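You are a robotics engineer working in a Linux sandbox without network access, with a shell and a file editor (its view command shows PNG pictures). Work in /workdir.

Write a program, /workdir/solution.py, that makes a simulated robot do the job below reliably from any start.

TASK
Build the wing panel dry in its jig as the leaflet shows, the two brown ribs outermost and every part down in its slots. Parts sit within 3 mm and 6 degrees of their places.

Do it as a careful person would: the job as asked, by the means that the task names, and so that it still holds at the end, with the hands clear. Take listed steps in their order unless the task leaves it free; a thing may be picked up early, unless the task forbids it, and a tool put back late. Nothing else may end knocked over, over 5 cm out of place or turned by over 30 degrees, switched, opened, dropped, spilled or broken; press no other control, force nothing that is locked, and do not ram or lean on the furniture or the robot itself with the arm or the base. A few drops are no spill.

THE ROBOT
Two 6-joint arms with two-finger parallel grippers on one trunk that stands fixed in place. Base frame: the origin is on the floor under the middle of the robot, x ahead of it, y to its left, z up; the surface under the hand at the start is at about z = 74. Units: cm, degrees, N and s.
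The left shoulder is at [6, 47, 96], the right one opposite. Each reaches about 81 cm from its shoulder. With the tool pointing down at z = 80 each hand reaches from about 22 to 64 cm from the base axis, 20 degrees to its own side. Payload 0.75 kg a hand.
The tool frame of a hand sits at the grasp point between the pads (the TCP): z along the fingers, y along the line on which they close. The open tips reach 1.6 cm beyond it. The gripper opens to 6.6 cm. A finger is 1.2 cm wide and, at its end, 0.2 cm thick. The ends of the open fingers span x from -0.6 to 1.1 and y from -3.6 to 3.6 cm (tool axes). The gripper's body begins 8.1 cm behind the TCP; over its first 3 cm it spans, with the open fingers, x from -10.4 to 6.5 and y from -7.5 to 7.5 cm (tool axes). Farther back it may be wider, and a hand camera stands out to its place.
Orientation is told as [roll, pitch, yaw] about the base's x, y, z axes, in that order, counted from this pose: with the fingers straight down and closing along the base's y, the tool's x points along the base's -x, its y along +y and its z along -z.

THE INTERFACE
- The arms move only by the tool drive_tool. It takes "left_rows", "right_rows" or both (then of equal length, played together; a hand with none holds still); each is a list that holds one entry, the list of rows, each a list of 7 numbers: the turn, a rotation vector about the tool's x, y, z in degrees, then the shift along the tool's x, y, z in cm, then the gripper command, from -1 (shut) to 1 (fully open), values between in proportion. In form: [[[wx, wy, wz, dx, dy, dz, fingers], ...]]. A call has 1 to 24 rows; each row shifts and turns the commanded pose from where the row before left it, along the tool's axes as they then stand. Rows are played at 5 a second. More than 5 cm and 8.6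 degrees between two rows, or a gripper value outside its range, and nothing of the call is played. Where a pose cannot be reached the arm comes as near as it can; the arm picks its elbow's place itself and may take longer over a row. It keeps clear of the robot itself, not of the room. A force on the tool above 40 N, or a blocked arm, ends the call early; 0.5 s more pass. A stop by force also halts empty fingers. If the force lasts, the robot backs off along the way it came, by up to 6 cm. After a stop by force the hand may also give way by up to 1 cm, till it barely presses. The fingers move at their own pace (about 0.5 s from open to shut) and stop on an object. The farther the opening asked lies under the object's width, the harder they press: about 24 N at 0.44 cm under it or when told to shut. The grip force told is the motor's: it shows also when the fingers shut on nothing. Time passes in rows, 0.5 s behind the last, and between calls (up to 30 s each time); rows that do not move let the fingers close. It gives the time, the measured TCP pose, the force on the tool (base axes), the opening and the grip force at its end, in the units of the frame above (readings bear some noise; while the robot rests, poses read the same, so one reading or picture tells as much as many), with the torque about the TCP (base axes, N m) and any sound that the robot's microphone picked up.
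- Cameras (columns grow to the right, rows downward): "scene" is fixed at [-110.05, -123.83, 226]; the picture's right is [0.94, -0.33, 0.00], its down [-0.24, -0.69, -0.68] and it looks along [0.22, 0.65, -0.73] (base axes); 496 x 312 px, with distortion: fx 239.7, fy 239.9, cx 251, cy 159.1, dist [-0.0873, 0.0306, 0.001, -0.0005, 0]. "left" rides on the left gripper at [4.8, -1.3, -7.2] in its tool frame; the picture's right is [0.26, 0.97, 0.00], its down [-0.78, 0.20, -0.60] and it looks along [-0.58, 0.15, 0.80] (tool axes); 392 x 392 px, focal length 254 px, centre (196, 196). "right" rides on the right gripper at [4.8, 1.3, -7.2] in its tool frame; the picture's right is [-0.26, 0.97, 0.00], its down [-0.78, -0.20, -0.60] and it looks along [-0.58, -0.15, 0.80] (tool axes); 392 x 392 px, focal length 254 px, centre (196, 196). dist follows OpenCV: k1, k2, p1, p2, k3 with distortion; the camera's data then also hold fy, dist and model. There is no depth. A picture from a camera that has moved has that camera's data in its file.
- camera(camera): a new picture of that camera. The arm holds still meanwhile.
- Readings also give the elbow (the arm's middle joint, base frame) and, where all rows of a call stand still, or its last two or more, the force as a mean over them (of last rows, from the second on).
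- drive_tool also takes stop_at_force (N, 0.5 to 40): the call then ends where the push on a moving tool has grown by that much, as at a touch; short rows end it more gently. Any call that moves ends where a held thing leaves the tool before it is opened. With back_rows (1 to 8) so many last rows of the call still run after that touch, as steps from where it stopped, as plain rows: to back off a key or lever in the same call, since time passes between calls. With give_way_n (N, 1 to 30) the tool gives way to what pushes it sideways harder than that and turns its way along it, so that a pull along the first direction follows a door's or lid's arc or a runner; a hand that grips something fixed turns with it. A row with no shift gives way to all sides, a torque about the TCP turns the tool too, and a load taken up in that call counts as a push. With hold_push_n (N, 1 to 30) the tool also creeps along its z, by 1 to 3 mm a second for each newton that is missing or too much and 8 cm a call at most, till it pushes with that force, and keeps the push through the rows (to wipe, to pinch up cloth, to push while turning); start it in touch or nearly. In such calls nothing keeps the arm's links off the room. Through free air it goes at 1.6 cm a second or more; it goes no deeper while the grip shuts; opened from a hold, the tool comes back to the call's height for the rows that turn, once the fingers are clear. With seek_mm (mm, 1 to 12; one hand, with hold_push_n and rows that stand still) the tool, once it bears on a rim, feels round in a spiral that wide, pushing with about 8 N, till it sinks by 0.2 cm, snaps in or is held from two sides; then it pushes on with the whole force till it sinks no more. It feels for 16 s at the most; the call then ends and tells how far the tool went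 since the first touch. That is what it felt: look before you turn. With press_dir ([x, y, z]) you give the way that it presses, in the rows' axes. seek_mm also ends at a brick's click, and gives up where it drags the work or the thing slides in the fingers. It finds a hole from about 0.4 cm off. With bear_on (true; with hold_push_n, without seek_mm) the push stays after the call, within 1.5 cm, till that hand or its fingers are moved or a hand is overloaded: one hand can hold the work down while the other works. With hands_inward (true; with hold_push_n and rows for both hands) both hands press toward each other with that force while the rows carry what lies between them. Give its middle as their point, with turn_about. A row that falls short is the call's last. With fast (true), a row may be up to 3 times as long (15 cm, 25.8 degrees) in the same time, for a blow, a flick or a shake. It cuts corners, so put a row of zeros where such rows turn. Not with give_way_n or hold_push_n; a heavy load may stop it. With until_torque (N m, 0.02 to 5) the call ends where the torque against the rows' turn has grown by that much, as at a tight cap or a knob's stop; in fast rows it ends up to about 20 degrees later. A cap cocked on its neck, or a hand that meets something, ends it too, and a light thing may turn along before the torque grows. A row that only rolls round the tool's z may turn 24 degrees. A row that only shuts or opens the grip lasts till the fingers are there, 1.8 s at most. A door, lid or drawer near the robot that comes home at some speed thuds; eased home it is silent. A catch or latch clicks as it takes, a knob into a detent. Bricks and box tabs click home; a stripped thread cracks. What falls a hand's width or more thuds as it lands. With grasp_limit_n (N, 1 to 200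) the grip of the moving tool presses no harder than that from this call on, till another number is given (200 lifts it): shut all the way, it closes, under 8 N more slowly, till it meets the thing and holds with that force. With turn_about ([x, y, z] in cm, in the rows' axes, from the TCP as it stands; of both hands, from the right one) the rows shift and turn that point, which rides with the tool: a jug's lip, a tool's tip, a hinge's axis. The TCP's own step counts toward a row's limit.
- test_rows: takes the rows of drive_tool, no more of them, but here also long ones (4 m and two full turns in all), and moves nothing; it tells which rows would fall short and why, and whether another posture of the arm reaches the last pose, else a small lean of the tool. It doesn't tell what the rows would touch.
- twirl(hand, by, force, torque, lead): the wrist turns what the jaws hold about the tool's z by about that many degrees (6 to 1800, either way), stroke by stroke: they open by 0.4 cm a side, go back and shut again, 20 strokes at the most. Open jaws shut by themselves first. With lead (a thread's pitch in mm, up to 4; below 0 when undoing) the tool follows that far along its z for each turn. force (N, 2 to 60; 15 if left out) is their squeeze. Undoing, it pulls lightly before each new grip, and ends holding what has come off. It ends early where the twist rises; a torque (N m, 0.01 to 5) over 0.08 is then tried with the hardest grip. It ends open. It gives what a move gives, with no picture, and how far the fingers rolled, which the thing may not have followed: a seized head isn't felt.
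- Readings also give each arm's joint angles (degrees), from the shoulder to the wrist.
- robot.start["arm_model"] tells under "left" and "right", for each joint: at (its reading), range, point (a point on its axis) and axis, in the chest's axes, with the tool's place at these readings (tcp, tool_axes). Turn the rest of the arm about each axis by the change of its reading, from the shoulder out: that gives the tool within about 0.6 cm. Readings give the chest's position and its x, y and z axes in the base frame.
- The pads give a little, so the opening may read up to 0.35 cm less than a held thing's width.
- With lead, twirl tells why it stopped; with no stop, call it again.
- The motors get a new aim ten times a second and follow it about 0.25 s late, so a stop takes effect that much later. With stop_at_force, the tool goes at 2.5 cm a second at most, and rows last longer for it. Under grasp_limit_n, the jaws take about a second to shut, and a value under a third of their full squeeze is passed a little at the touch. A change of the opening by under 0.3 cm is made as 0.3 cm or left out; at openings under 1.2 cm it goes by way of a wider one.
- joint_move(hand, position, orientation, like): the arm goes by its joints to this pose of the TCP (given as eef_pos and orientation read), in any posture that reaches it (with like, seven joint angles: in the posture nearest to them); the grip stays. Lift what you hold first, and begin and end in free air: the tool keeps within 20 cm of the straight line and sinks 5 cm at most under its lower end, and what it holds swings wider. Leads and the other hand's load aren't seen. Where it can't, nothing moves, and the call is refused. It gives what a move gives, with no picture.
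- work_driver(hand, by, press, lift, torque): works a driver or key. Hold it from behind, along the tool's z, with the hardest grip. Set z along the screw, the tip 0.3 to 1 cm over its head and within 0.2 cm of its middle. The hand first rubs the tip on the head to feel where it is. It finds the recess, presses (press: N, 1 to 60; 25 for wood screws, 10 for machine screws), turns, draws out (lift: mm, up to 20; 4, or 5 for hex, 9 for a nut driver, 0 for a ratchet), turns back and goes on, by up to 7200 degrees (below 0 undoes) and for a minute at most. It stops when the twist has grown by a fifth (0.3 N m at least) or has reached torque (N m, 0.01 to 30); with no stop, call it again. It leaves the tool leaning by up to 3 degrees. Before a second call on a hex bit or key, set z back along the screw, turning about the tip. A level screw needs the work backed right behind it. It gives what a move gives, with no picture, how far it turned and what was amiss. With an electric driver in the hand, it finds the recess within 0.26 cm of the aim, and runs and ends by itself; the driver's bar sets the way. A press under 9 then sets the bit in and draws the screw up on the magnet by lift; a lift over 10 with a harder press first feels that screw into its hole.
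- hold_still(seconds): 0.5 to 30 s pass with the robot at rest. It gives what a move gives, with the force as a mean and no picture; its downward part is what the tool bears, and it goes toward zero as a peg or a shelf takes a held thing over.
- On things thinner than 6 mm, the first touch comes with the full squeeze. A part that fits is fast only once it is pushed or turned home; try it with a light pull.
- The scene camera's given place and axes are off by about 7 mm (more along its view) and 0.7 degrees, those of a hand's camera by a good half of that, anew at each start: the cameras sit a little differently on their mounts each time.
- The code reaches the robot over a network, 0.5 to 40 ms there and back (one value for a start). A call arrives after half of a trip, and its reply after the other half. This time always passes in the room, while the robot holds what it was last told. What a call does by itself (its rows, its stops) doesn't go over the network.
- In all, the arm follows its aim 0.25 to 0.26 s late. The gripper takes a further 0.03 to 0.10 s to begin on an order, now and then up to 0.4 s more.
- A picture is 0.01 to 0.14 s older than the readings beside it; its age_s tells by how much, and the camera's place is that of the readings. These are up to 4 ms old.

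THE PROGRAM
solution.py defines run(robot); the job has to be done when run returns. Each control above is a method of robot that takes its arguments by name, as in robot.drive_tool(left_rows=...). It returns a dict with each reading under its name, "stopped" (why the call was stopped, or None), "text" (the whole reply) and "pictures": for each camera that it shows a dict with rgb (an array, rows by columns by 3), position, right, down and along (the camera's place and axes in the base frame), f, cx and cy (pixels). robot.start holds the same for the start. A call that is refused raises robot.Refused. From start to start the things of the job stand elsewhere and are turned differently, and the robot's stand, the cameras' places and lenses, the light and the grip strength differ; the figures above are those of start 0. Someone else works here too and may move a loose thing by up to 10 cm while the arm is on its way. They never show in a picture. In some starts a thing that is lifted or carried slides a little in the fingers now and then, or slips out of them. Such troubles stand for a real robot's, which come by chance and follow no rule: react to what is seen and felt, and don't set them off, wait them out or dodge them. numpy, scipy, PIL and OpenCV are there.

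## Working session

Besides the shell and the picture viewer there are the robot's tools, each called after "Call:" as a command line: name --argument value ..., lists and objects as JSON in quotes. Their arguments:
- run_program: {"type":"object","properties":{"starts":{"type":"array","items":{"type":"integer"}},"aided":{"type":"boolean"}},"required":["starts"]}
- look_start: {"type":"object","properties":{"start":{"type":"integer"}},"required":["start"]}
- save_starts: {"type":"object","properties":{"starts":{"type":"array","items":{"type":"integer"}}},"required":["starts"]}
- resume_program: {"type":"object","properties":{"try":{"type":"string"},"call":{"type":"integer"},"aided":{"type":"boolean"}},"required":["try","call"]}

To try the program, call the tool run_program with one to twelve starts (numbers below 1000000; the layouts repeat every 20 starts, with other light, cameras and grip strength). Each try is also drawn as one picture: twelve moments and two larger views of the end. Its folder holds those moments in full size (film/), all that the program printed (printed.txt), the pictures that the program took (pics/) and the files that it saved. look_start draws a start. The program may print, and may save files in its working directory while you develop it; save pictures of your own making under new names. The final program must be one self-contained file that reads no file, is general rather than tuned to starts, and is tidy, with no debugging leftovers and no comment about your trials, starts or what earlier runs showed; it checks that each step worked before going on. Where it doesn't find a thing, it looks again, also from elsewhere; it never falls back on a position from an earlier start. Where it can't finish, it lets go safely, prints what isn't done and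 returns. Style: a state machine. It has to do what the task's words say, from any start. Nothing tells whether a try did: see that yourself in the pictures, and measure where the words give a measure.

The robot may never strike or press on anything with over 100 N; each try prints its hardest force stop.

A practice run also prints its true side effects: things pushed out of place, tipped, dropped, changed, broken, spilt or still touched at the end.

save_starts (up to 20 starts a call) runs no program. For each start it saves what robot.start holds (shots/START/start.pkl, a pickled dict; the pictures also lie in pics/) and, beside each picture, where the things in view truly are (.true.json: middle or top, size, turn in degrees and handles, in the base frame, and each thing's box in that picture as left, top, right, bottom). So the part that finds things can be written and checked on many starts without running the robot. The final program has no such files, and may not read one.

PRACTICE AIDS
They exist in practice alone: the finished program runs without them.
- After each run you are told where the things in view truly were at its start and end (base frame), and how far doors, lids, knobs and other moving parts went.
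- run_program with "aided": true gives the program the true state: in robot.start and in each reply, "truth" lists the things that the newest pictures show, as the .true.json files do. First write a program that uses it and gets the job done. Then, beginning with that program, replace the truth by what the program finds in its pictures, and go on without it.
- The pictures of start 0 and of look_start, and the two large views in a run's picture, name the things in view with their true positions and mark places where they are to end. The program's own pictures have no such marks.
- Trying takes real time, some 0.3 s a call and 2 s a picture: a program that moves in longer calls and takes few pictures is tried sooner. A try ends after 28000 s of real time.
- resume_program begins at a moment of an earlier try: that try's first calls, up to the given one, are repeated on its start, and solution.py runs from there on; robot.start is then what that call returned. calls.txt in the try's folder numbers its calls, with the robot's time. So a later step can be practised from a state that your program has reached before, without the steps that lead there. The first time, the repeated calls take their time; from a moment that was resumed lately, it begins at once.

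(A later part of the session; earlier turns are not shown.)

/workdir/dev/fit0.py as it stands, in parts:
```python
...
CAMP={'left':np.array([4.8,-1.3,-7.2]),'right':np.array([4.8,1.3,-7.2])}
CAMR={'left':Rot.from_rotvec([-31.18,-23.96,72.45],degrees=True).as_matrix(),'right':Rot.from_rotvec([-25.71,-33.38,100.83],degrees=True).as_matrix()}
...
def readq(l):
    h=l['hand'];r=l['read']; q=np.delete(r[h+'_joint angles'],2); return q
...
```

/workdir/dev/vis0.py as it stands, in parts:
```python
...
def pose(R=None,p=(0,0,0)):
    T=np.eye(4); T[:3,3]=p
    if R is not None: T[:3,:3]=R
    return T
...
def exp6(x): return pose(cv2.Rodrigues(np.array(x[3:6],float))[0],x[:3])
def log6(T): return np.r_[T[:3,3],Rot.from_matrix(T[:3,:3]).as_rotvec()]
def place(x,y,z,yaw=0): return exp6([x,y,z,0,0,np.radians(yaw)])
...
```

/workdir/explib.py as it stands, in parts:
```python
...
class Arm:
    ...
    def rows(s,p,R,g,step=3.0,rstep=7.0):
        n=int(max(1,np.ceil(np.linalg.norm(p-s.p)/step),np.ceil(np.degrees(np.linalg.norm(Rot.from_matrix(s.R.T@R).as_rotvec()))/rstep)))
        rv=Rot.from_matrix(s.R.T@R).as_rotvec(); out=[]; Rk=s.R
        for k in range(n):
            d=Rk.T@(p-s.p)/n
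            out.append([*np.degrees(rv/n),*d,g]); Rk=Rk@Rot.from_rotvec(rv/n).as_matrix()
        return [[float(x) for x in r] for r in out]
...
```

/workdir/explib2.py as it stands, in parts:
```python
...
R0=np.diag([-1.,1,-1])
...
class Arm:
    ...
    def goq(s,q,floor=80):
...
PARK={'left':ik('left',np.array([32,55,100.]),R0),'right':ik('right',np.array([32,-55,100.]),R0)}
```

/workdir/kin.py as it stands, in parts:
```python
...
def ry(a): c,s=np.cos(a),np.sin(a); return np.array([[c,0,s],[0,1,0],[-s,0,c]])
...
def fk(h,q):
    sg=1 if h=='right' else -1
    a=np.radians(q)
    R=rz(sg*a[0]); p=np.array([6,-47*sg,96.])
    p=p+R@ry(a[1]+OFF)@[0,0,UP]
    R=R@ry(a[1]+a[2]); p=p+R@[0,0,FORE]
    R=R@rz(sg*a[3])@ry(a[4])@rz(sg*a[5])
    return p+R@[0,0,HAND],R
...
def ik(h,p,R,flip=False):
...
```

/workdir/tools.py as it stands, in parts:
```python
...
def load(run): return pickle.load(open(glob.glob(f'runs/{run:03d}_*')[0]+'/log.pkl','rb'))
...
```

```bash
cd /workdir && cat dev/ba.py dev/ov.py && cat shots/2/pics/000_right.true.json | head -c 3000; python -c "
import pickle
d=pickle.load(open('shots/2/start.pkl','rb'))
for k,v in d.items():
    if k not in('pictures',): print(k,str(v)[:1500])
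"
```

```text
from fit0 import *
import os
L=load(5); M={h:fingermask(L,h) for h in('left','right')}
T={}
for l in L:
    for t in l['truth']:
        if t['name'] in NAMES: T[(t['name'],tuple(t['centre']))]=t
OBJ=[['jig',50.3,-2.7,74,3.0]]+[[NAMES[t['name']],t['centre'][0],t['centre'][1],t['foot_top_z'][0],t['yaw']+(180 if t['name']=='strip holder' else 90)] for t in T.values()]
O0=np.array([o[1:] for o in OBJ]); O=O0.copy(); par=dict(PAR)
idx=[k for k,l in enumerate(L) if l['tag']!='finger']
cams={}
if os.path.exists('tmp/ba.pkl'):
    p,O,cams=pickle.load(open('tmp/ba.pkl','rb')); par.update(p)
FIX={'mp','kp','rt','bc','lc','vfz','vnz0'}
keys=[k for k in par if k not in FIX]
def scene():
    S={n:f(NS(par)).done() for n,f in BUILD.items()}
    return [(table(),place(50,0,74))]+[(S[o[0]],place(*x)) for o,x in zip(OBJ,O)]
def retrack(ks,force=False):
    sc=scene()
    for k in ks:
        l=L[k]; img=l['pic']['rgb'].astype(np.float32); res=[]
        if k in cams and not force: res.append(track(img,sc,cams[k],M[l['hand']],coarse=False))
        res.append(track(img,sc,camfk(l),M[l['hand']],sp=(0.7,0.04)))
        cams[k]=max(res,key=lambda r:r[1])[0]
def step(R,sig):
    sc=scene(); dV={}
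    for n,f in BUILD.items():
        V0=np.array(f(NS(par)).V); dV[n]=np.array([(np.array(f(NS({**par,k:par[k]+1e-3})).V)-V0)/1e-3 for k in keys])
    ng=len(keys)+3*len(OBJ); data=[]; Q={}
    for k in idx:
        l=L[k]; cam=cams[k]; items=[(s,inv(cam)@T) for s,T in sc]
        E,art=edges(items,cam[2,:3],range(len(items)),M[l['hand']],3)
        b,e,t,P,n,c=E; pos,w,sim=match(l['pic']['rgb'].astype(np.float32),P,n,c,R); g,J=jac(P,n)
        G=np.zeros((len(b),ng),np.float32)
        for j in np.unique(b):
            m=b==j; sh,Tc=items[j]; gl=g[m]@Tc[:3,:3]; ee=sh.E[e[m]]; D=dV[OBJ[j-1][0]]
            d=D[:,ee[:,0]]*(1-t[m,None])+D[:,ee[:,1]]*t[m,None]
            G[m,:len(keys)]=np.einsum('kij,ij->ik',d,gl)
            gw=g[m]@cam[:3,:3].T; r=app(cam,P[m])[:,:2]-O[j-1,:2]; o=len(keys)+3*(j-1)
            G[m,o]=gw[:,0]; G[m,o+1]=gw[:,1]; G[m,o+2]=(r[:,0]*gw[:,1]-r[:,1]*gw[:,0])*np.pi/180
        data.append((k,pos,w,-J,G))
    x=np.zeros(ng); xc={k:np.zeros(6) for k in idx}
    so=np.tile([0.03,0.03,0.3],len(OBJ)); so[:3]=10
    pg=np.r_[np.full(len(keys),1/0.3**2),1/so**2]; g0=np.r_[[par[k]-PAR[k] for k in keys],(O-O0)[:,[0,1,3]].ravel()]
    pc=np.diag(1/np.repeat([1.0,0.06],3)**2)
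    for s in np.geomspace(max(sig,R/3),sig,5):
        H=np.diag(pg); bb=-pg*g0; back=[]
        for k,pos,w,J,G in data:
            tgt,ww,q=soft(pos,w,J@xc[k]+G@x,s); W=ww/(4*max(s,1)**2); Q[k]=q.mean()
            A=np.linalg.inv(J.T@(J*W[:,None])+pc); B=J.T@(G*W[:,None]); r=J.T@(W*tgt)-pc@log6(inv(camfk(L[k]))@cams[k])
            H+=G.T@(G*W[:,None])-B.T@A@B; bb+=G.T@(W*tgt)-B.T@A@r; back.append((k,A,B,r))
        x=np.linalg.solve(H,bb)
        for k,A,B,r in back: xc[k]=A@(r-B@x)
    for i,k in enumerate(keys): par[k]+=x[i]
    O[:,[0,1,3]]+=x[len(keys):].reshape(-1,3)
    for k in idx: cams[k]=cams[k]@exp6(xc[k])
    print('step',R,np.mean(list(Q.values())),abs(x[:len(keys)]).max(),flush=True)
    return Q,np.sqrt(np.diag(np.linalg.inv(H)))
def save(): pickle.dump((par,O,cams),open('tmp/ba.pkl','wb'))
if __name__=='__main__':
    for rep in range(1):
        retrack(idx)
        for R,sig in((6,1.5),(4,1),(4,0.7),(3,0.6),(3,0.6)): Q,sd=step(R,sig)
    save()
    print(' '.join(f'{k}={par[k]:.2f}'+('?' if sd[i]>0.03 else '') for i,k in enumerate(keys)))
    print(' '.join(f'{k}:{q:.2f}' for k,q in Q.items())); print(O-O0)
from ba import *
sc=scene()
def two(k,box,s=3):
    l=L[k]; im=overlay(l,sc,cams[k],M[l['hand']],s); im=(255*(im/255.)**0.7).astype(np.uint8)
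    return im[box[1]*s:box[3]*s,box[0]*s:box[2]*s]
sheet([two(k,(50,0,350,180)) for k in map(int,sys.argv[1:])],'tmp/a.png',2)
{"time_s": 0.0, "things": [{"name": "main spar", "centre": [34.7, 4.9, 76.0], "size": [35.0, 0.5, 2.9], "yaw": -87.0, "tilt": 0, "foot_top_z": [74.6, 77.5], "box": [158, 18, 392, 95]}, {"name": "rear spar", "centre": [30.7, 4.7, 75.5], "size": [35.0, 0.5, 1.8], "yaw": -87.0, "tilt": 0, "foot_top_z": [74.6, 76.4], "box": [145, 0, 295, 47]}, {"name": "end rib", "centre": [50.0, 32.7, 76.1], "size": [0.6, 13.3, 3.0], "yaw": -87.0, "tilt": 0, "foot_top_z": [74.6, 77.6]}, {"name": "foam core rib", "centre": [49.6, 39.7, 76.1], "size": [0.6, 13.3, 3.0], "yaw": -87.0, "tilt": 0, "foot_top_z": [74.6, 77.6]}, {"name": "foam core rib", "centre": [49.8, 36.2, 76.1], "size": [0.6, 13.3, 3.0], "yaw": -87.0, "tilt": 0, "foot_top_z": [74.6, 77.6]}, {"name": "foam core rib", "centre": [50.2, 29.2, 76.1], "size": [0.6, 13.3, 3.0], "yaw": -87.0, "tilt": 0, "foot_top_z": [74.6, 77.6]}, {"name": "foam core rib", "centre": [50.4, 25.7, 76.1], "size": [0.6, 13.3, 3.0], "yaw": -87.0, "tilt": 0, "foot_top_z": [74.6, 77.6]}, {"name": "foam core rib", "centre": [50.8, 18.7, 76.1], "size": [0.6, 13.3, 3.0], "yaw": -87.0, "tilt": 0, "foot_top_z": [74.6, 77.6]}, {"name": "end rib", "centre": [50.6, 22.2, 76.1], "size": [0.6, 13.3, 3.0], "yaw": -87.0, "tilt": 0, "foot_top_z": [74.6, 77.6]}, {"name": "servo mount", "centre": [33.8, 32.5, 75.5], "size": [4.2, 6.8, 3.0], "yaw": -20.0, "tilt": 0, "foot_top_z": [74.0, 76.9]}, {"name": "servo mount", "centre": [36.3, 42.0, 75.5], "size": [4.2, 6.8, 3.0], "yaw": -17.0, "tilt": 0, "foot_top_z": [74.0, 76.9]}, {"name": "carbon tube", "centre": [48.4, -27.3, 75.9], "size": [32.6, 1.0, 1.0], "yaw": 2.0, "tilt": 0, "foot_top_z": [75.4, 76.4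], "box": [10, 84, 136, 278]}, {"name": "spruce stringer", "centre": [48.6, -31.2, 75.8], "size": [32.6, 0.6, 0.8], "yaw": 2.0, "tilt": 0, "foot_top_z": [75.4, 76.2], "box": [0, 109, 115, 279]}, {"name": "leading edge strip", "centre": [48.7, -36.0, 76.5], "size": [30.6, 1.8, 2.3], "yaw": 2.0, "tilt": 0, "foot_top_z": [75.4, 77.7], "box": [0, 154, 65, 251]}, {"name": "trailing edge strip", "centre": [56.1, -49.3, 74.6], "size": [30.6, 3.8, 1.3], "yaw": -1.0, "tilt": 0, "foot_top_z": [74.0, 75.3], "box": [19, 269, 42, 296]}, {"name": "spar holder", "centre": [32.7, 4.8, 74.8], "size": [27.0, 6.4, 1.7], "yaw": -87.0, "tilt": 0, "foot_top_z": [74.0, 75.7], "box": [186, 0, 392, 87]}]}stopped None
text clock: 0.0
left_eef_pos: [41.13, 26.05, 99.58]
left_orientation: [0.6, 1.0, -0.2]
left_wrist_force: [0.6, -0.2, -0.1]
left_torque: [0.02, -0.05, 0.0]
left_width: 6.61
left_finger_force: 0.1
left_joint angles: [30.8, 11.3, 0.0, 87.8, 0.0, 82.2, 30.6]
left_elbow: [16.0, 41.02, 124.29]
right_eef_pos: [34.43, -7.15, 95.94]
right_orientation: [-1.1, 0.8, 0.3]
right_wrist_force: [0.1, -0.3, -0.4]
right_torque: [-0.01, -0.03, -0.02]
right_width: 6.61
right_finger_force: 0.0
right_joint angles: [54.5, 28.7, 0.0, 68.0, 0.0, 84.6, 54.1]
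right_elbow: [17.39, -30.99, 119.5]
chest position: [-0.01, -0.02, 95.99]
chest axes: [[1.0, 0.0, 0.0], [0.0, 1.0, 0.0], [0.0, 0.0, 1.0]]
clock 0.0
left_eef_pos [41.13, 26.05, 99.58]
left_orientation [0.6, 1.0, -0.2]
left_wrist_force [0.6, -0.2, -0.1]
left_torque [0.02, -0.05, 0.0]
left_width 6.61
left_finger_force 0.1
left_joint angles [30.8, 11.3, 0.0, 87.8, 0.0, 82.2, 30.6]
left_elbow [16.0, 41.02, 124.29]
right_eef_pos [34.43, -7.15, 95.94]
right_orientation [-1.1, 0.8, 0.3]
right_wrist_force [0.1, -0.3, -0.4]
right_torque [-0.01, -0.03, -0.02]
right_width 6.61
right_finger_force 0.0
right_joint angles [54.5, 28.7, 0.0, 68.0, 0.0, 84.6, 54.1]
right_elbow [17.39, -30.99, 119.5]
chest position [-0.01, -0.02, 95.99]
chest axes [[1.0, 0.0, 0.0], [0.0, 1.0, 0.0], [0.0, 0.0, 1.0]]
arm_model {'left': {'at': [30.81, 11.26, 0.0, 87.77, -0.01, 82.21, 30.59], 'range': [[-175.0, 175.0], [-104.0, 70.0], [0.0, 0.0], [2.0, 178.0], [-175.0, 175.0], [-105.0, 126.0], [-175.0, 175.0]], 'point': [[6.0, 47.0, -4.8], [6.0, 47.0, 0.0], [6.0, 47.0, 0.0], [16.05, 41.01, 28.26], [33.01, 30.89, 25.12], [41.49, 25.84, 23.55], [41.3, 25.95, 13.08]], 'axis': [[0.0, 0.0, -1.0], [0.5121, 0.8589, 0.0], [0.0, 0.0, 0.0], [0.5121, 0.8589, 0.0], [-0.8483, 0.5058, 0.157], [0.5122, 0.8589, 0.0002], [0.0185, -0.0113, 0.9998]], 'slides': [False, False, False, False, False, False, False], 'tcp': [41.13, 26.06, 3.58], 'tool_axes': [[-0.9998, 0.0029, 0.0177], [0.0031, 0.9999, 0.0112], [-0.0177, 0.0113, -0.9998]]}, 'right': {'at': [54.49, 28.71, 0.0, 68.03, 0.04, 84.63, 54.09], 'range': [[-175.0, 175.0], [-104.0, 70.0], [0.0, 0.0], [2.0, 178.0], [-175.0, 175.0], [-105.0, 126.0], [-175.0, 175.0]], 'point': [[6.0, -47.0, -4.81], [6.0, -47.0, 0.0], [6.0, -47.0, 0.0], [17.4, -31.02, 23.45], [28.94, -14.85, 21.11],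 [34.71, -6.77, 19.94], [34.56, -6.96, 9.46]], 'axis': [[0.0, 0.0, 1.0], [-0.814, 0.5808, 0.0], [0.0, 0.0, 0.0], [-0.814, 0.5808, 0.0], [0.5768, 0.8084, -0.1172], [-0.814, 0.5809, 0.0006], [-0.0143, -0.0189, -0.9997]], 'slides': [False, False, False, False, False, False, False], 'tcp': [34.43, -7.14, -0.03], 'tool_axes': [[-0.9999, -0.0061, 0.0136], [-0.0063, 0.9998, -0.0189], [-0.0135, -0.0189, -0.9997]]}}
```

View /workdir/start0/pics/000_right.png

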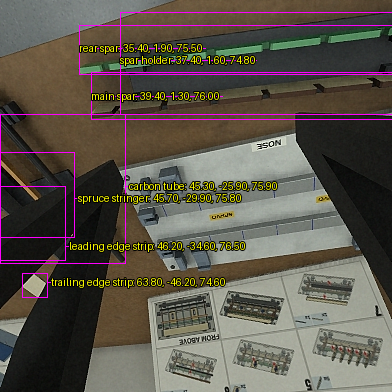

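View /workdir/runs/005_start2/run.png

```text
The path /workdir/runs/005_start2/run.png does not exist. Please provide a valid path.
```

```bash
cd /workdir && ls runs/005_start2 runs/005_start2/film; cat > dev/kerr.py <<'E'
from fit0 import *
L=load(5); par,O,cams=pickle.load(open('tmp/ba.pkl','rb'))
for h in('left','right'):
    print(h)
    for k in sorted(cams):
        l=L[k]
        if l['hand']!=h: continue
        Tt=cams[k]@inv(pose(CAMR[h],CAMP[h])); p,R=kin.fk(h,readq(l))
        dr=Rot.from_matrix(Tt[:3,:3]@R.T).as_rotvec(degrees=True)
        drt=Rot.from_matrix(R.T@Tt[:3,:3]).as_rotvec(degrees=True)
        print(k,l['tag'],np.round(readq(l)).astype(int),'dp',Tt[:3,3]-p,'dr',dr,'tool',drt,'dq',readq(l)-l['cmd'])
E
python dev/kerr.py
```

```text
runs/005_start2:
calls.txt
film
film.png
log.pkl
pics
printed.txt
solution.py

runs/005_start2/film:
00_0s.png
01_27s.png
02_55s.png
03_76s.png
04_101s.png
05_130s.png
06_163s.png
07_214s.png
08_269s.png
09_322s.png
10_402s.png
11_482s.png
left
6 jig [42 50 58  2 76 20] dp [-0.47 -0.12  0.01] dr [-3.9   1.03  4.2 ] tool [ 4.37 -0.45 -3.83] dq [-0.27  0.67 -1.59 -0.15  1.32 -0.25]
7 jig [ 53  31 101 -42  35  80] dp [-0.79  0.13 -0.4 ] dr [-4.8   2.37  3.28] tool [ 2.67  2.   -5.31] dq [-0.26  1.24 -1.14  0.54  0.82 -0.83]
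8 jig [ 32  33  94  39  46 -90] dp [0.59 0.42 0.17] dr [-1.75  1.22  5.19] tool [-1.72 -1.84 -5.01] dq [ 0.4  -0.16 -0.42 -1.04  0.41  1.38]
9 jig [ 50  54  52 -15  90 136] dp [-0.52 -0.6  -0.44] dr [-3.99 -0.04  3.03] tool [-0.67  3.95 -3.01] dq [-0.37  0.41 -1.11  0.02  0.7  -0.67]
10 jig [ 33  52  56  21  87 156] dp [ 0.22 -0.7   0.24] dr [-2.38 -0.42  4.48] tool [-1.44  3.8  -3.07] dq [ 0.1  -0.08 -0.69 -0.3   0.13 -0.62]
11 jig [ 53  19 125 -82  21  36] dp [-0.59  0.7  -0.36] dr [-3.27  3.69  3.86] tool [ 2.63 -0.21 -5.68] dq [-0.59  0.84 -0.37 -1.24  0.31  0.55]
12 jig [37 52 54  1 79 16] dp [-0.53 -0.14 -0.01] dr [-3.85  0.81  3.99] tool [ 4.2  -0.62 -3.65] dq [ 0.34  0.09 -0.4  -0.42  0.46  0.47]
13 jig [ 46  31 101 -41  32  74] dp [-0.69  0.06 -0.29] dr [-4.9   1.77  3.44] tool [ 2.63  1.42 -5.48] dq [-0.43  1.19 -0.48 -0.28  0.54 -0.09]
14 jig [ 26  36  88  38  50 -93] dp [0.52 0.45 0.14] dr [-1.81  1.12  4.94] tool [-1.7  -1.86 -4.75] dq [ 0.22 -0.37  0.02 -0.42 -0.03  0.71]
15 jig [ 45  54  50 -16  89 132] dp [-0.46 -0.55 -0.53] dr [-4.02 -0.36  2.97] tool [-0.36  3.95 -3.07] dq [-0.43  0.06 -0.38  0.03  0.26 -0.47]
16 jig [ 29  57  46  20  93 153] dp [ 0.22 -0.59  0.19] dr [-2.45 -0.49  4.26] tool [-1.43  3.8  -2.81] dq [ 0.27  0.01 -0.62 -0.01  0.14 -0.3 ]
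17 jig [ 27  26 118  98  22 -88] dp [ 0.13  1.27 -0.28] dr [-1.29  2.06  5.31] tool [-1.55 -1.16 -5.51] dq [ 0.11  1.05 -0.83 -1.37  0.04  1.61]
18 jig [29 58 43  9 77 45] dp [-0.39 -0.3   0.24] dr [-4.03  0.23  4.01] tool [ 4.1   0.97 -3.82] dq [-0.43 -0.08  0.18  0.28  0.07 -0.54]
19 jig [ 40  39  86 -32  35  58] dp [-0.54  0.11 -0.18] dr [-5.02  1.47  3.38] tool [ 2.78  1.08 -5.47] dq [-0.47  1.84 -1.28  0.43  0.57 -0.79]
20 jig [ 23  48  65  34  61 -88] dp [0.48 0.46 0.25] dr [-2.31  1.09  4.57] tool [-1.61 -2.39 -4.38] dq [ 0.25  0.24 -0.54 -0.1   0.23  0.43]
21 jig [ 40  64  32 -14  85 134] dp [-0.27 -0.48 -0.31] dr [-4.12 -0.51  2.79] tool [-0.27  3.66 -3.39] dq [-0.31  0.97 -1.92  0.07  0.95 -0.82]
22 jig [ 25  36  99  72  22 -72] dp [ 0.32  1.24 -0.04] dr [-2.07  1.58  5.38] tool [-1.29 -1.54 -5.64] dq [ 0.32  1.19 -0.51 -0.22  0.33  0.51]
23 jig [  45   55   50  -24   66 -108] dp [ 0.06  0.07 -0.13] dr [-3.59  0.8   3.39] tool [-1.49 -2.   -4.34] dq [-0.32  0.33 -0.81 -0.04  0.53  0.03]
24 jig [ 41  46  72 -27  40  53] dp [-0.5   0.12 -0.21] dr [-5.22  1.44  3.11] tool [ 3.05  0.92 -5.38] dq [ 0.08  0.94 -0.91  0.38  0.36 -1.07]
25 jig [ 25  55  52  31  63 -92] dp [0.5  0.44 0.35] dr [-2.61  1.05  4.41] tool [-1.93 -2.21 -4.33] dq [ 0.28  0.44 -0.95 -0.49  0.72  0.59]
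26 jig [ 28  42  87  52  21 -59] dp [0.37 1.16 0.09] dr [-2.8   1.2   5.15] tool [-1.03 -1.76 -5.63] dq [-0.36  1.64 -1.12 -0.79  0.51  0.26]
27 jig [ 68  54  50 -46  70 -90] dp [ 0.06  0.06 -0.23] dr [-3.58  2.17  2.38] tool [-0.67 -2.67 -3.96] dq [-0.4   0.35 -0.59 -0.05  0.48 -0.31]
28 jig [ 58  38  70 -26  53 -65] dp [0.08 0.2  0.09] dr [-3.57  2.48  3.14] tool [ 0.27 -2.48 -4.74] dq [ 0.16  1.77 -0.98 -0.28  0.45 -0.57]
29 jig [ 44  41  64  -8  58 -82] dp [0.17 0.21 0.11] dr [-3.57  1.33  3.6 ] tool [-0.77 -2.34 -4.64] dq [ 0.11  0.26 -0.28 -0.37  0.25  0.19]
30 jig [ 57  56  49 -28  59  63] dp [-0.45  0.01 -0.32] dr [-4.86  2.26  2.37] tool [ 3.11  1.82 -4.62] dq [-0.47  0.29 -0.47 -0.19  0.17 -0.65]
31 jig [ 50  41  63 -11  65  49] dp [-0.45 -0.14 -0.04] dr [-4.73  1.53  3.34] tool [ 3.78  1.11 -4.5 ] dq [ 0.26  1.58 -0.62 -0.48  0.23  0.3 ]
32 jig [34 28 83 21 52 21] dp [-0.1   0.01  0.41] dr [-4.02  1.17  4.35] tool [ 3.53 -0.96 -4.81] dq [ 0.19  1.46 -1.04 -0.39  0.67  0.34]
33 jig [18 47 63 48 78  4] dp [0.16 0.15 0.56] dr [-2.82  1.22  4.82] tool [ 4.01 -2.15 -3.47] dq [ 0.08 -0.37  0.73  0.04 -0.24 -0.05]
34 jig [ 53  42  73 -32  50  57] dp [-0.61  0.08 -0.41] dr [-4.92  2.24  2.89] tool [ 3.2   1.48 -5.02] dq [-0.13 -0.32 -0.63 -0.07  0.44 -0.44]
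35 rib [ -14   39   90   46   74 -133] dp [ 0.48  0.74 -0.14] dr [-0.61  0.38  4.83] tool [-3.26 -0.46 -3.61] dq [ 0.44  0.26 -0.75  0.42  0.17  0.26]
36 rib [  -6   35   94   35   63 -121] dp [ 0.38  0.66 -0.1 ] dr [-1.11  0.08  5.03] tool [-2.65 -1.12 -4.27] dq [-0.24  1.52 -1.    0.61  0.47 -0.53]
37 rib [   5   29   97   13   54 -108] dp [ 0.19  0.41 -0.07] dr [-1.92 -0.55  4.89] tool [-1.91 -1.52 -4.68] dq [-0.31  0.99 -0.39  0.7  -0.05 -0.61]
38 rib [ 20  29  97 -19  56 -76] dp [-0.23  0.25 -0.25] dr [-3.08 -0.68  4.42] tool [-0.36 -2.69 -4.71] dq [-0.25  1.04 -0.7   0.47 -0.03 -0.48]
39 rib [ 12  18 120 -10  21   6] dp [-0.38  0.47 -0.13] dr [-4.09 -0.86  4.69] tool [ 1.85 -1.46 -5.82] dq [ 0.44  0.1  -0.64  0.77 -0.05 -0.73]
40 rib [  -6   21  121   63   33 -110] dp [ 0.01  1.42 -0.21] dr [-1.39  0.81  5.57] tool [-2.08 -0.53 -5.39] dq [ 0.41  0.07 -0.27  0.59  0.41 -0.29]
41 rib [   0   47   68   20   90 -145] dp [ 0.35  0.13 -0.21] dr [-1.05 -0.95  4.32] tool [-3.43  0.14 -2.97] dq [-0.04  0.2  -0.34  0.61  0.09  0.62]
42 rib [ 41  62  40 -24  97 127] dp [-0.5  -0.39 -0.74] dr [-4.04 -0.71  2.41] tool [-0.25  3.98 -2.59] dq [-0.52  1.23 -2.4   0.22  1.04 -0.84]
43 rib [ 37  50  62 -15  78 126] dp [-0.42 -0.5  -0.45] dr [-3.94 -0.87  3.41] tool [ 0.23  3.81 -3.66] dq [ 0.19  1.73 -1.2  -0.29  0.42  0.13]
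44 rib [28 27 99  9 35 76] dp [-0.06 -0.11  0.23] dr [-4.03 -0.48  4.85] tool [ 3.    1.21 -5.43] dq [ 0.53  1.28 -1.27 -0.34  0.81  0.6 ]
45 servo [ 25  21 114   3  54  -5] dp [-0.5  -0.11 -0.12] dr [-2.79 -0.25  5.1 ] tool [ 3.12 -1.81 -4.57] dq [ 0.26  0.83 -1.02  0.25  0.18  0.37]
46 servo [   1   24  121   44   60 -146] dp [ 0.6   0.4  -0.33] dr [0.17 0.26 5.15] tool [-3.07  0.27 -4.13] dq [ 0.68 -0.43 -0.71  0.22 -0.23  0.28]
47 servo [  28   41   88    1   92 -170] dp [-0.24 -0.54 -0.66] dr [-1.48 -1.48  3.98] tool [-3.38  1.45 -2.59] dq [-0.37 -0.25 -0.33  0.17 -0.02  0.23]
48 servo [ 51  22 121 -37  60 141] dp [-1.16 -0.27 -0.8 ] dr [-4.24 -0.07  3.98] tool [-0.76  3.8  -4.34] dq [-0.42 -0.1  -0.84 -0.28  0.06 -0.42]
49 spar [  35   42   82   17   88 -157] dp [ 0.06 -0.62 -0.25] dr [-1.19 -0.47  4.28] tool [-3.37  0.68 -2.86] dq [ 0.34 -0.28 -0.29 -0.47 -0.09  0.59]
50 spar [ 42  25 103   2  56  19] dp [-0.55 -0.26 -0.02] dr [-3.5   0.65  4.92] tool [ 3.9  -0.67 -4.61] dq [-0.45  0.81 -1.   -0.32  0.29 -0.45]
51 spar [  28   16  126   52   36 -111] dp [ 0.59  0.53 -0.04] dr [-0.83  0.99  5.55] tool [-2.09 -0.81 -5.24] dq [ 0.33 -0.09 -0.81 -0.21 -0.13  0.46]
52 spar [  36   29  100   17   65 -138] dp [ 0.33 -0.4  -0.08] dr [-1.49 -0.13  5.07] tool [-3.14 -0.25 -4.25] dq [-0.34 -0.18 -0.12 -0.31 -0.1   0.55]
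53 spar [  43   54   57   21   97 -146] dp [ 0.06 -0.65 -0.02] dr [-1.47  0.17  3.9 ] tool [-3.46  0.05 -2.34] dq [-0.32  0.4  -0.96 -0.58  0.32  0.45]
54 spar [ 68  46  76 -36  84 -48] dp [-0.44  0.36 -0.5 ] dr [-3.27  1.51  3.65] tool [ 1.81 -3.53 -3.24] dq [-0.79  0.21 -1.01 -0.67  0.17 -0.56]
55 spar [ 41  23 113  47  34 -93] dp [0.67 0.44 0.15] dr [-1.25  1.41  5.45] tool [-1.7  -1.3  -5.36] dq [ 0.05 -0.05 -0.97 -1.16  0.39  0.76]
56 spar [  46   40   80   18   72 -127] dp [ 0.23 -0.48  0.07] dr [-1.84  0.62  4.67] tool [-3.14 -1.09 -3.82] dq [-0.44  0.23 -0.82 -0.72  0.53  0.78]
right
63 jig [36 41 75  3 68 17] dp [ 0.15 -0.34 -0.34] dr [-2.41  0.77  2.78] tool [ 2.27  1.56 -2.56] dq [-0.35 -0.57  0.26  0.65  0.27 -1.03]
64 jig [ 49  25 112 -46  29  80] dp [ 0.69 -0.24 -0.18] dr [-3.22 -0.4   2.32] tool [ 1.64 -0.09 -3.63] dq [-0.45  0.83 -0.72  0.71 -0.07 -0.98]
65 jig [  26   29  102   42   46 -100] dp [-0.49  0.1  -0.51] dr [-1.72  0.23  3.74] tool [-2.27  1.65 -3.02] dq [ 0.48 -0.44  0.3   0.21 -0.06  0.33]
66 jig [ 47  43  71 -16  79 136] dp [ 0.51 -0.59  0.03] dr [-2.48  0.35  2.18] tool [-0.2  -2.42 -2.27] dq [-0.2  -0.41  0.31  0.35 -0.19 -0.53]
67 jig [ 29  45  69  20  82 151] dp [-0.1  -0.53 -0.28] dr [-1.48  0.31  2.98] tool [-0.97 -2.44 -2.07] dq [ 0.23 -0.49  0.33  0.37 -0.21 -0.6 ]
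68 jig [ 28  19 126  74  22 -76] dp [-0.33  0.68 -0.28] dr [-0.81  0.16  4.22] tool [-1.55  1.88 -3.54] dq [ 0.18  0.74 -0.19  1.51  0.52 -1.12]
69 jig [33 46 67  0 73  5] dp [ 0.17 -0.32 -0.28] dr [-2.52  0.8   2.56] tool [ 2.08  1.87 -2.38] dq [-0.32 -0.35  0.3   0.72 -0.06 -0.62]
70 jig [ 42  25 110 -43  26  72] dp [ 0.62 -0.26 -0.27] dr [-3.45 -0.05  2.18] tool [ 1.89  0.29 -3.6 ] dq [-0.01  0.64 -0.26  1.02 -0.04 -0.81]
71 jig [  20   33   94   40   51 -101] dp [-0.48  0.23 -0.44] dr [-1.64  0.37  3.71] tool [-2.37  1.58 -2.91] dq [ 0.37 -0.26  0.37  0.48 -0.01  0.2 ]
72 jig [ 41  45  68 -16  79 130] dp [ 0.41 -0.55 -0.01] dr [-2.52  0.54  2.14] tool [ 0.01 -2.44 -2.29] dq [-0.24 -0.6   0.37  0.76 -0.28 -0.52]
73 jig [ 26  50  59  16  88 160] dp [-0.01 -0.46 -0.23] dr [-1.55  0.47  2.61] tool [-1.25 -2.19 -1.76] dq [ 0.47 -0.03 -0.3   0.42  0.05 -0.54]
74 jig [  22   25  120   97   23 -101] dp [-0.14  1.01 -0.18] dr [-0.64 -0.49  3.99] tool [-1.87  1.12 -3.44] dq [ 0.57  0.91 -0.72 -0.06  0.84  1.  ]
75 jig [25 56 47  6 79 25] dp [ 0.08 -0.15 -0.34] dr [-2.38  1.12  2.39] tool [ 2.58  1.25 -2.1 ] dq [-0.38  0.16 -0.48  0.89  0.32 -0.67]
76 jig [ 36  33  96 -32  29  55] dp [ 0.46 -0.07 -0.26] dr [-3.28  0.41  2.2 ] tool [ 1.7   0.72 -3.52] dq [-0.21  0.82 -0.34  1.25  0.02 -0.87]
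77 jig [ 18  44  73  36  61 -96] dp [-0.35  0.2  -0.5 ] dr [-2.    0.16  3.41] tool [-2.09  1.96 -2.73] dq [ 0.55 -0.2   0.51  0.71 -0.04 -0.19]
78 jig [ 38  57  45 -19  87 133] dp [ 0.27 -0.47 -0.04] dr [-2.63  0.65  1.83] tool [-0.21 -2.46 -2.14] dq [-0.45  0.07 -0.6   0.91  0.07 -0.78]
79 jig [  28   61   36   -1   81 -166] dp [ 0.02 -0.42 -0.3 ] dr [-2.53  0.33  2.05] tool [-2.33 -0.92 -2.11] dq [ 0.34  0.75 -1.71  0.7   0.95  0.4 ]
80 jig [ 20  32 105  75  22 -89] dp [-0.23  0.95 -0.38] dr [-1.25  0.11  4.07] tool [-1.97  1.46 -3.49] dq [ 0.44  1.23 -0.7   1.01  0.54 -0.86]
81 jig [25 63 33  9 82 45] dp [ 0.08 -0.21 -0.39] dr [-2.28  0.88  2.09] tool [ 2.63  0.27 -1.83] dq [-0.28  0.61 -1.08  0.67  0.75 -0.38]
82 jig [ 36  40  83 -27  34  50] dp [ 0.36 -0.11 -0.4 ] dr [-3.41  0.47  2.08] tool [ 1.88  0.79 -3.47] dq [-0.41  1.42 -0.78  1.42 -0.03 -1.01]
83 jig [ 19  52  58  33  66 -89] dp [-0.31  0.15 -0.55] dr [-2.28  0.26  3.16] tool [-2.04  2.24 -2.46] dq [ 0.4  -0.28  0.56  0.45 -0.05  0.22]
84 jig [ 36  60  39  -7  72 129] dp [ 0.14 -0.36 -0.26] dr [-2.55  0.    2.44] tool [-0.03 -2.02 -2.89] dq [-0.15  0.36 -1.1   0.61  0.83 -0.47]
85 jig [ 23  38  94  62  23 -73] dp [-0.29  0.82 -0.53] dr [-1.61  0.06  3.83] tool [-1.53  1.66 -3.49] dq [ 0.53  1.54 -0.86  0.31  0.36  0.58]
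86 jig [ 64  52  52 -40  76 -58] dp [ 0.5  -0.41 -0.01] dr [-3.39 -1.08  0.97] tool [-0.4   2.65 -2.54] dq [-0.23 -0.49  0.47  0.12 -0.19 -0.38]
87 jig [ 55  43  60 -29  79 -43] dp [ 0.42 -0.39 -0.1 ] dr [-3.38 -0.3   1.38] tool [ 0.21  2.76 -2.4 ] dq [-0.05  1.35 -1.05 -0.13  0.33 -0.89]
88 jig [ 36  44  56   3  78 -69] dp [-0.01 -0.34 -0.44] dr [-2.97  0.23  2.28] tool [-1.11  2.79 -2.26] dq [-0.01 -0.51  0.91  0.16 -0.41  0.25]
89 jig [ 56  50  59 -31  59  45] dp [ 0.56 -0.25 -0.14] dr [-3.46 -0.5   1.57] tool [ 2.24  0.36 -3.09] dq [-0.14 -0.4  -0.05  0.27 -0.12 -0.23]
90 jig [ 48  37  70 -14  66  28] dp [ 0.44 -0.35 -0.32] dr [-3.24  0.1   1.9 ] tool [ 2.39  1.1  -2.69] dq [ 0.03  1.31 -0.21  0.17 -0.74  0.39]
91 jig [32 25 87 17 54  0] dp [-0.01 -0.07 -0.6 ] dr [-2.61  0.32  3.05] tool [ 1.6   2.18 -2.99] dq [ 0.24  0.94  0.22  0.83 -0.26 -0.52]
92 jig [ 14  45  64  43  82 -17] dp [-0.26  0.14 -0.52] dr [-1.48  0.27  3.37] tool [ 1.36  2.83 -1.93] dq [ 0.07 -0.36  0.91  0.55 -0.29 -0.36]
93 jig [ 50  37  86 -34  43  57] dp [ 0.59 -0.24 -0.23] dr [-3.45 -0.17  1.92] tool [ 2.03  0.36 -3.37] dq [-0.14  1.19 -0.53  0.42  0.1  -0.51]
94 spar [  44   54   57   22   97 -144] dp [ 0.03 -0.69 -0.13] dr [-1.71 -0.1   2.88] tool [-3.06 -0.08 -1.36] dq [ 0.35 -0.17  0.04  0.07 -0.47  0.23]
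95 spar [ 68  46  76 -33  85 -45] dp [ 0.7  -0.48  0.24] dr [-3.17 -0.93  1.63] tool [ 0.29  3.13 -1.92] dq [-0.08 -0.62 -0.01 -0.07 -0.14  0.23]
96 spar [ 41  23 114  49  33 -94] dp [-0.42 -0.   -0.47] dr [-1.59 -0.05  3.91] tool [-2.12  1.53 -3.31] dq [ 0.23 -0.14  0.11  0.48 -0.14 -0.65]
97 spar [  51   45   69    8   84 -156] dp [ 0.22 -0.75 -0.23] dr [-2.06 -0.21  2.91] tool [-2.86 -0.62 -2.05] dq [-0.22 -0.43  0.18  0.26 -0.13  0.26]
98 strip [ 34  20 113   0  53   5] dp [ 0.13 -0.39 -0.28] dr [-2.32  1.06  3.2 ] tool [ 1.83  2.02 -3.05] dq [ 0.4   0.79 -0.63  0.85  0.02 -0.98]
99 strip [  14   13  131   50   42 -123] dp [-0.5   0.35 -0.32] dr [-0.93  0.42  3.86] tool [-2.47  0.8  -3.03] dq [ 0.59 -0.34 -0.42  1.16  0.4  -0.69]
100 strip [ 49  27 106 -22  70 145] dp [ 0.64 -0.63  0.19] dr [-2.2   0.27  2.63] tool [-0.88 -2.19 -2.51] dq [-0.32 -0.42  0.17  0.29 -0.41 -0.44]
101 strip [ 20  14 122   2  48   0] dp [ 0.06 -0.22 -0.27] dr [-2.01  1.45  3.31] tool [ 1.7   2.09 -3.13] dq [ 0.36  0.25 -0.3   1.07 -0.1  -0.63]
102 strip [  -2   12  133   44   48 -132] dp [-0.5   0.52 -0.2 ] dr [-0.58  0.38  3.87] tool [-2.41  0.45 -3.07] dq [ 0.64 -0.28 -0.08  1.49  0.23 -0.92]
103 strip [ 41  19 120 -27  62 142] dp [ 0.68 -0.62  0.2 ] dr [-2.27  0.8   2.85] tool [-0.52 -2.2  -2.97] dq [-0.25 -0.51  0.1   0.62 -0.49 -0.52]
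104 strip [ -2  23 109   0  52 -21] dp [-0.02  0.04 -0.25] dr [-1.31  1.97  3.13] tool [ 0.86  2.39 -2.99] dq [ 0.35  0.03  0.47  1.71 -0.2  -1.1 ]
105 strip [ -20   28  109   32   62 -137] dp [-0.3   0.62 -0.18] dr [-0.44  0.93  3.56] tool [-2.71  0.31 -2.52] dq [ 0.41  0.23  0.58  1.23  0.07 -0.76]
106 strip [ 16  22 118 -37  52 127] dp [ 0.71 -0.33  0.43] dr [-1.48  2.24  1.95] tool [ 1.13 -1.24 -2.87] dq [-0.15 -0.51 -0.04  1.2  -1.01 -0.94]
107 strip [ 42   9 142 -71  25  85] dp [ 0.89 -0.13 -0.03] dr [-3.17 -0.55  2.59] tool [ 1.62 -0.21 -3.79] dq [-0.05  0.34 -0.51  0.07 -0.09  0.9 ]
108 strip [ 23  23 107   2  55   3] dp [ 0.04 -0.26 -0.28] dr [-2.25  1.14  2.98] tool [ 2.    1.86 -2.8 ] dq [ 0.64 -0.69  1.    0.72 -0.61 -0.16]
109 strip [   5   20  119   43   50 -122] dp [-0.45  0.42 -0.24] dr [-0.96  0.43  3.86] tool [-2.49  0.84 -3.03] dq [ 0.6  -0.26 -0.05  1.23  0.29 -0.68]
110 strip [ 40  29 102 -26  69 137] dp [ 0.47 -0.61  0.23] dr [-2.15  0.44  2.73] tool [-0.78 -2.12 -2.68] dq [-0.   -0.45 -0.12  0.72 -0.14 -0.71]
111 strip [  9  -4 125   9  37 134] dp [ 0.08  0.02 -0.67] dr [-2.21  1.04  2.95] tool [ 0.51 -1.8  -3.34] dq [ 0.26  0.94 -0.45  1.9   0.2  -1.27]
112 strip [-10   8 117  37  51 155] dp [-0.26  0.55 -0.58] dr [-1.31  0.6   3.58] tool [-0.77 -2.06 -3.17] dq [ 0.32 -0.06  1.07  1.82  0.02 -1.84]
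113 strip [ 24  15 106  -5  42 128] dp [ 0.16 -0.3  -0.54] dr [-2.48  0.8   2.75] tool [ 0.67 -1.73 -3.3 ] dq [-0.08 -0.58  0.63  1.26 -0.23 -0.06]
114 strip [  7  19  97  13  48 148] dp [-0.17  0.08 -0.6 ] dr [-2.15  0.73  2.95] tool [-0.43 -1.88 -3.18] dq [ 0.07 -0.43  1.03  1.38 -0.18 -1.51]
```

```bash
cd /workdir && cat > dev/kerr2.py <<'E'
from fit0 import *
from scipy.optimize import least_squares
L=load(5); par,O,cams=pickle.load(open('tmp/ba.pkl','rb'))
def grav(h,q):
    # unit-ish gravity torques from point masses
    def U(q):
        sg=1 if h=='right' else -1
        a=np.radians(q); p,R=kin.fk(h,q)
        ze=kin.UP*np.cos(a[1]+kin.OFF); zw=ze+30*np.cos(a[1]+a[2])
        return np.array([ze*0.5*1.0+ (ze+zw)/2*1.0+ (zw+R[2,2]*8)*1.2,R[2,0]*1.0,R[2,1]])/100
    return np.array([(U(q+np.eye(6)[i]*.01)-U(q-np.eye(6)[i]*.01))/np.radians(.02) for i in range(6)])
for h in('left','right'):
    ks=[k for k in sorted(cams) if L[k]['hand']==h]
    Q=np.array([readq(L[k]) for k in ks]); G=np.array([grav(h,q)[:,0] for q in Q]); D=np.array([L[k]['cmd']-readq(L[k]) for k in ks])
    Sg=np.array([np.sign(readq(L[k])-readq(L[k-1])) for k in ks])
    for name,use in(('mount',[]),('off',[0]),('off+base',[0,4]),('off+grav',[0,1]),('off+grav+base',[0,1,4]),('off+grav+base+dq',[0,1,2,4]),('off+grav+base+sign',[0,1,3,4]),('off+grav+base+gain',[0,1,4,5]),('all',[0,1,2,3,4,5,6,7])):
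        def res(x):
            X=x[6:].reshape(-1,6)*np.isin(np.arange(8),use)[:,None]; out=[]
            for k,q,g,d,s in zip(ks,Q,G,D,Sg):
                p,R=kin.fk(h,q+X[0]+X[1]*g+X[2]*d+X[3]*s+X[5]*(q-Q.mean(0))/57+X[6]*np.sin(np.radians(2*q))+X[7]*np.cos(np.radians(2*q)))
                B=place(6,47*(1 if h=='left' else -1),96)
                T=B@exp6(X[4]*[1,1,1,.017,.017,.017])@inv(B)@pose(R,p)@exp6(x[:6]*[1,1,1,.017,.017,.017])
                e=log6(inv(T)@cams[k]@inv(pose(CAMR[h],CAMP[h]))); out.append(e*[1,1,1,20,20,20])
            return np.r_[np.ravel(out),x*0.003]
        r=least_squares(res,np.zeros(54),loss='soft_l1',f_scale=0.05); e=res(r.x)[:-54].reshape(-1,6)
        print(h,name,'rms',np.sqrt((e**2).mean(0))*[1,1,1,2.86,2.86,2.86],'med',np.median(abs(e),0)*[1,1,1,2.86,2.86,2.86])
        print('   mount',r.x[:6],*[f'{i}:{r.x[6+6*i:12+6*i]}' for i in use])
E
python dev/kerr2.py
```

```text
left mount rms [0.27 0.43 0.27 2.63 2.15 0.96] med [0.2  0.3  0.21 2.38 1.54 0.82]
   mount [ 0.45  0.28 -0.07 -0.73 -0.41 -4.54]
left off rms [0.18 0.18 0.1  0.16 0.14 0.24] med [0.12 0.09 0.07 0.09 0.09 0.19]
   mount [ 0.4   0.03  0.25  0.69  0.27 -1.04] 0:[-0.8  -1.21  1.7   3.13 -2.28  1.07]
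left off+base rms [0.04 0.04 0.03 0.08 0.09 0.07] med [0.02 0.02 0.02 0.04 0.06 0.05]
   mount [ 0.37  0.05  0.18  0.68  0.34 -1.  ] 0:[-0.55 -0.36  0.21  2.84 -1.93  1.02] 4:[-0.64  0.12  0.06 -0.17  0.32  0.54]
left off+grav rms [0.16 0.15 0.1  0.2  0.19 0.16] med [0.1  0.08 0.07 0.12 0.11 0.1 ]
   mount [ 0.4   0.04  0.32  0.7   0.21 -1.05] 0:[-0.79 -1.51  1.26  3.15 -2.27  1.07] 1:[ 0.   -0.14 -1.27 -6.39 -0.59  0.  ]
left off+grav+base rms [0.04 0.03 0.03 0.08 0.09 0.07] med [0.03 0.02 0.02 0.05 0.05 0.04]
   mount [ 0.37  0.05  0.21  0.68  0.33 -0.99] 0:[-0.55 -0.19  0.05  2.84 -1.97  1.02] 1:[ 0.    0.08 -0.46 -1.84  0.43  0.  ] 4:[-0.64  0.12  0.1  -0.23  0.24  0.54]
left off+grav+base+dq rms [0.03 0.03 0.03 0.08 0.08 0.07] med [0.02 0.02 0.02 0.04 0.05 0.04]
   mount [ 0.37  0.05  0.21  0.68  0.33 -0.99] 0:[-0.55 -0.19  0.    2.84 -1.97  1.02] 1:[ 0.    0.11 -0.59 -1.61  0.57  0.  ] 2:[ 0.03  0.02  0.03 -0.03 -0.02  0.03] 4:[-0.64  0.11  0.1  -0.22  0.26  0.55]
left off+grav+base+sign rms [0.03 0.03 0.03 0.08 0.08 0.07] med [0.02 0.02 0.02 0.04 0.05 0.04]
   mount [ 0.37  0.05  0.21  0.68  0.33 -0.99] 0:[-0.54 -0.2   0.08  2.84 -1.96  1.02] 1:[-0.    0.11 -0.44 -1.06  0.31  0.  ] 3:[ 0.01  0.   -0.01 -0.03  0.    0.01] 4:[-0.64  0.11  0.09 -0.22  0.25  0.54]
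left off+grav+base+gain rms [0.03 0.03 0.03 0.08 0.08 0.07] med [0.03 0.02 0.02 0.05 0.05 0.05]
   mount [ 0.37  0.05  0.18  0.68  0.33 -0.99] 0:[-0.55 -0.1   0.2   2.85 -1.99  1.02] 1:[ 0.    0.16 -0.07 -1.01  0.4   0.  ] 4:[-0.65  0.12  0.11 -0.2   0.27  0.54] 5:[-0.07 -0.03 -0.1  -0.02 -0.03  0.01]
left all rms [0.03 0.03 0.03 0.08 0.08 0.07] med [0.02 0.02 0.02 0.04 0.05 0.05]
   mount [ 0.37  0.05  0.19  0.68  0.33 -0.99] 0:[-0.56 -0.32  0.11  2.85 -2.01  1.02] 1:[-0.    0.2  -0.48 -0.09  1.1  -0.  ] 2:[ 0.04  0.02  0.04 -0.01  0.03  0.05] 3:[-0.   -0.   -0.01 -0.02 -0.   -0.01] 4:[-0.64  0.11  0.11 -0.19  0.29  0.56] 5:[-0.24 -1.31 -0.4  -0.    0.08  0.  ] 6:[ 0.06  0.36 -0.22 -0.03  0.06  0.  ] 7:[-0.08 -0.61  0.05 -0.01  0.07 -0.01]
right mount rms [0.32 0.38 0.18 1.75 1.77 0.57] med [0.2  0.33 0.12 1.8  1.29 0.46]
   mount [-0.15  0.12  0.41 -0.14  0.73 -2.95]
right off rms [0.17 0.16 0.14 0.19 0.23 0.22] med [0.12 0.09 0.08 0.1  0.17 0.17]
   mount [-0.11  0.04  0.2  -0.05  0.45 -0.76] 0:[ 0.3   0.8  -1.02 -2.02  1.87 -0.78]
right off+base rms [0.03 0.05 0.05 0.16 0.13 0.1 ] med [0.02 0.02 0.03 0.06 0.06 0.06]
   mount [-0.08  0.07  0.25 -0.03  0.35 -0.68] 0:[ 0.31 -0.13  0.38 -1.78  1.58 -0.71] 4:[ 0.68  0.11 -0.03 -0.19 -0.11  0.3 ]
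right off+grav rms [0.15 0.14 0.12 0.23 0.26 0.18] med [0.08 0.07 0.06 0.17 0.19 0.1 ]
   mount [-0.11  0.06  0.15 -0.05  0.51 -0.76] 0:[ 0.3   1.42 -0.92 -2.02  1.87 -0.8 ] 1:[0.   0.48 0.5  5.33 0.36 0.  ]
right off+grav+base rms [0.03 0.05 0.05 0.16 0.13 0.1 ] med [0.02 0.02 0.03 0.05 0.05 0.06]
   mount [-0.07  0.07  0.26 -0.03  0.34 -0.69] 0:[ 0.31  0.04  0.16 -1.78  1.53 -0.7 ] 1:[-0.    0.13 -0.64 -0.87  0.77  0.  ] 4:[ 0.68  0.11 -0.   -0.16 -0.16  0.29]
right off+grav+base+dq rms [0.03 0.05 0.05 0.17 0.13 0.1 ] med [0.02 0.03 0.02 0.05 0.06 0.04]
   mount [-0.08  0.07  0.27 -0.03  0.33 -0.68] 0:[ 0.29 -0.    0.18 -1.8   1.54 -0.7 ] 1:[-0.    0.13 -0.55 -1.    0.74  0.  ] 2:[ 0.01 -0.02 -0.01 -0.05 -0.04 -0.05] 4:[ 0.67  0.11 -0.   -0.19 -0.12  0.3 ]
right off+grav+base+sign rms [0.03 0.05 0.05 0.16 0.13 0.1 ] med [0.02 0.03 0.02 0.06 0.06 0.06]
   mount [-0.07  0.07  0.26 -0.03  0.34 -0.68] 0:[ 0.31 -0.    0.18 -1.78  1.52 -0.71] 1:[ 0.    0.09 -0.63 -0.76  0.87 -0.  ] 3:[ 0.   -0.02 -0.02 -0.01 -0.02 -0.01] 4:[ 0.69  0.11 -0.01 -0.15 -0.16  0.3 ]
right off+grav+base+gain rms [0.03 0.05 0.05 0.16 0.13 0.1 ] med [0.02 0.02 0.02 0.05 0.06 0.06]
   mount [-0.08  0.07  0.24 -0.03  0.34 -0.69] 0:[ 0.3  -0.37  0.49 -1.79  1.52 -0.71] 1:[ 0.   -0.24  0.11 -0.17  0.76  0.  ] 4:[ 0.68  0.12 -0.03 -0.17 -0.14  0.3 ] 5:[-0.04 -0.35 -0.15 -0.04 -0.07 -0.02]
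right all rms [0.03 0.05 0.04 0.16 0.13 0.09] med [0.01 0.03 0.02 0.06 0.06 0.05]
   mount [-0.08  0.07  0.23 -0.04  0.34 -0.68] 0:[ 0.3  -0.41  0.51 -1.79  1.62 -0.69] 1:[-0.   -0.14  0.05  0.07  0.56  0.  ] 2:[-0.02 -0.04  0.01 -0.02  0.04 -0.02] 3:[ 0.01  0.02 -0.03 -0.   -0.02  0.01] 4:[ 0.68  0.11 -0.04 -0.19 -0.14  0.29] 5:[-0.24 -1.19 -0.23  0.    0.25 -0.01] 6:[ 0.08  0.32 -0.07 -0.04 -0.03  0.02] 7:[-0.08 -0.4   0.06  0.01  0.23  0.01]
```

```bash
cd /workdir && cat > plan2.py <<'E'
def both(robot,A,seqs):
    kw={}
    for h in A:
        a=A[h]; p,R=fk(h,a.q); rows=[]
        for q in seqs[h]:
            p1,R1=fk(h,q); rows.append([float(x) for x in(*Rot.from_matrix(R.T@R1).as_rotvec(degrees=True),*(R.T@(p1-p)),1)]); p,R=p1,R1
        a.q=np.array(seqs[h][-1]); kw[h+'_rows']=[rows]
    r=robot.drive_tool(**kw)
    if r['stopped'] or 'out of reach' in r['text']: print(r['text']); raise SystemExit
    for h in A: A[h].r=r
    return r
def run(robot):
    A={h:Arm(robot,h) for h in('left','right')}
    for h in A: A[h].goq(PARK[h])
    D=[]
    def go(tag,offs,Q):
        r=both(robot,A,{h:[Q[h]+o for o in offs] for h in A})
        D.append(dict(tag=tag,t=r['clock'],off=np.array(offs),cmd={h:A[h].q.copy() for h in A},q={h:np.delete(r[h+'_joint angles'],2) for h in A},f={h:r[h+'_wrist_force'] for h in A},p={h:r[h+'_eef_pos'] for h in A},o={h:r[h+'_orientation'] for h in A},ch=(r['chest position'],r['chest axes'])))
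    Q={'left':ik('left',np.array([50,20,88.]),ry(np.radians(-20))@R0),'right':ik('right',np.array([42,-30,88.]),R0)}
    for h in A: A[h].goq(Q[h])
    w=np.array([1,1,-1,1,1,1.])
    for o in np.r_[np.arange(0,2,.1),np.arange(2,-2,-.1),np.arange(-2,1,.1)]: go('tri',[w*o],Q)
    for k in range(3): go('still',[w*0.9],Q)
    for s in(0.3,0.6,1,1.5,2.5):
        for n in(1,4):
            go('pre',[w*-3*k/4 for k in range(1,5)],Q); go('pre',[w*-s],Q)
            go(f'step{s}_{n}',[w*-s*(1-k/n) for k in range(1,n+1)],Q)
    for amp in(1,2):
      for per in(1,2):
        for sg in(-1,1):
            go('pre',[w*sg*1.5,w*sg*3],Q)
            n=20//per
            go(f'dither{amp}_{per}',[w*sg*amp*(-1)**(k+1)*(1-k/n)*0.9 for k in range(n) for _ in range(per)]+[w*0],Q)
    pickle.dump(D,open('log.pkl','wb'))
E
cat kin.py explib2.py plan2.py > solution.py
```

```text
(no output)
```

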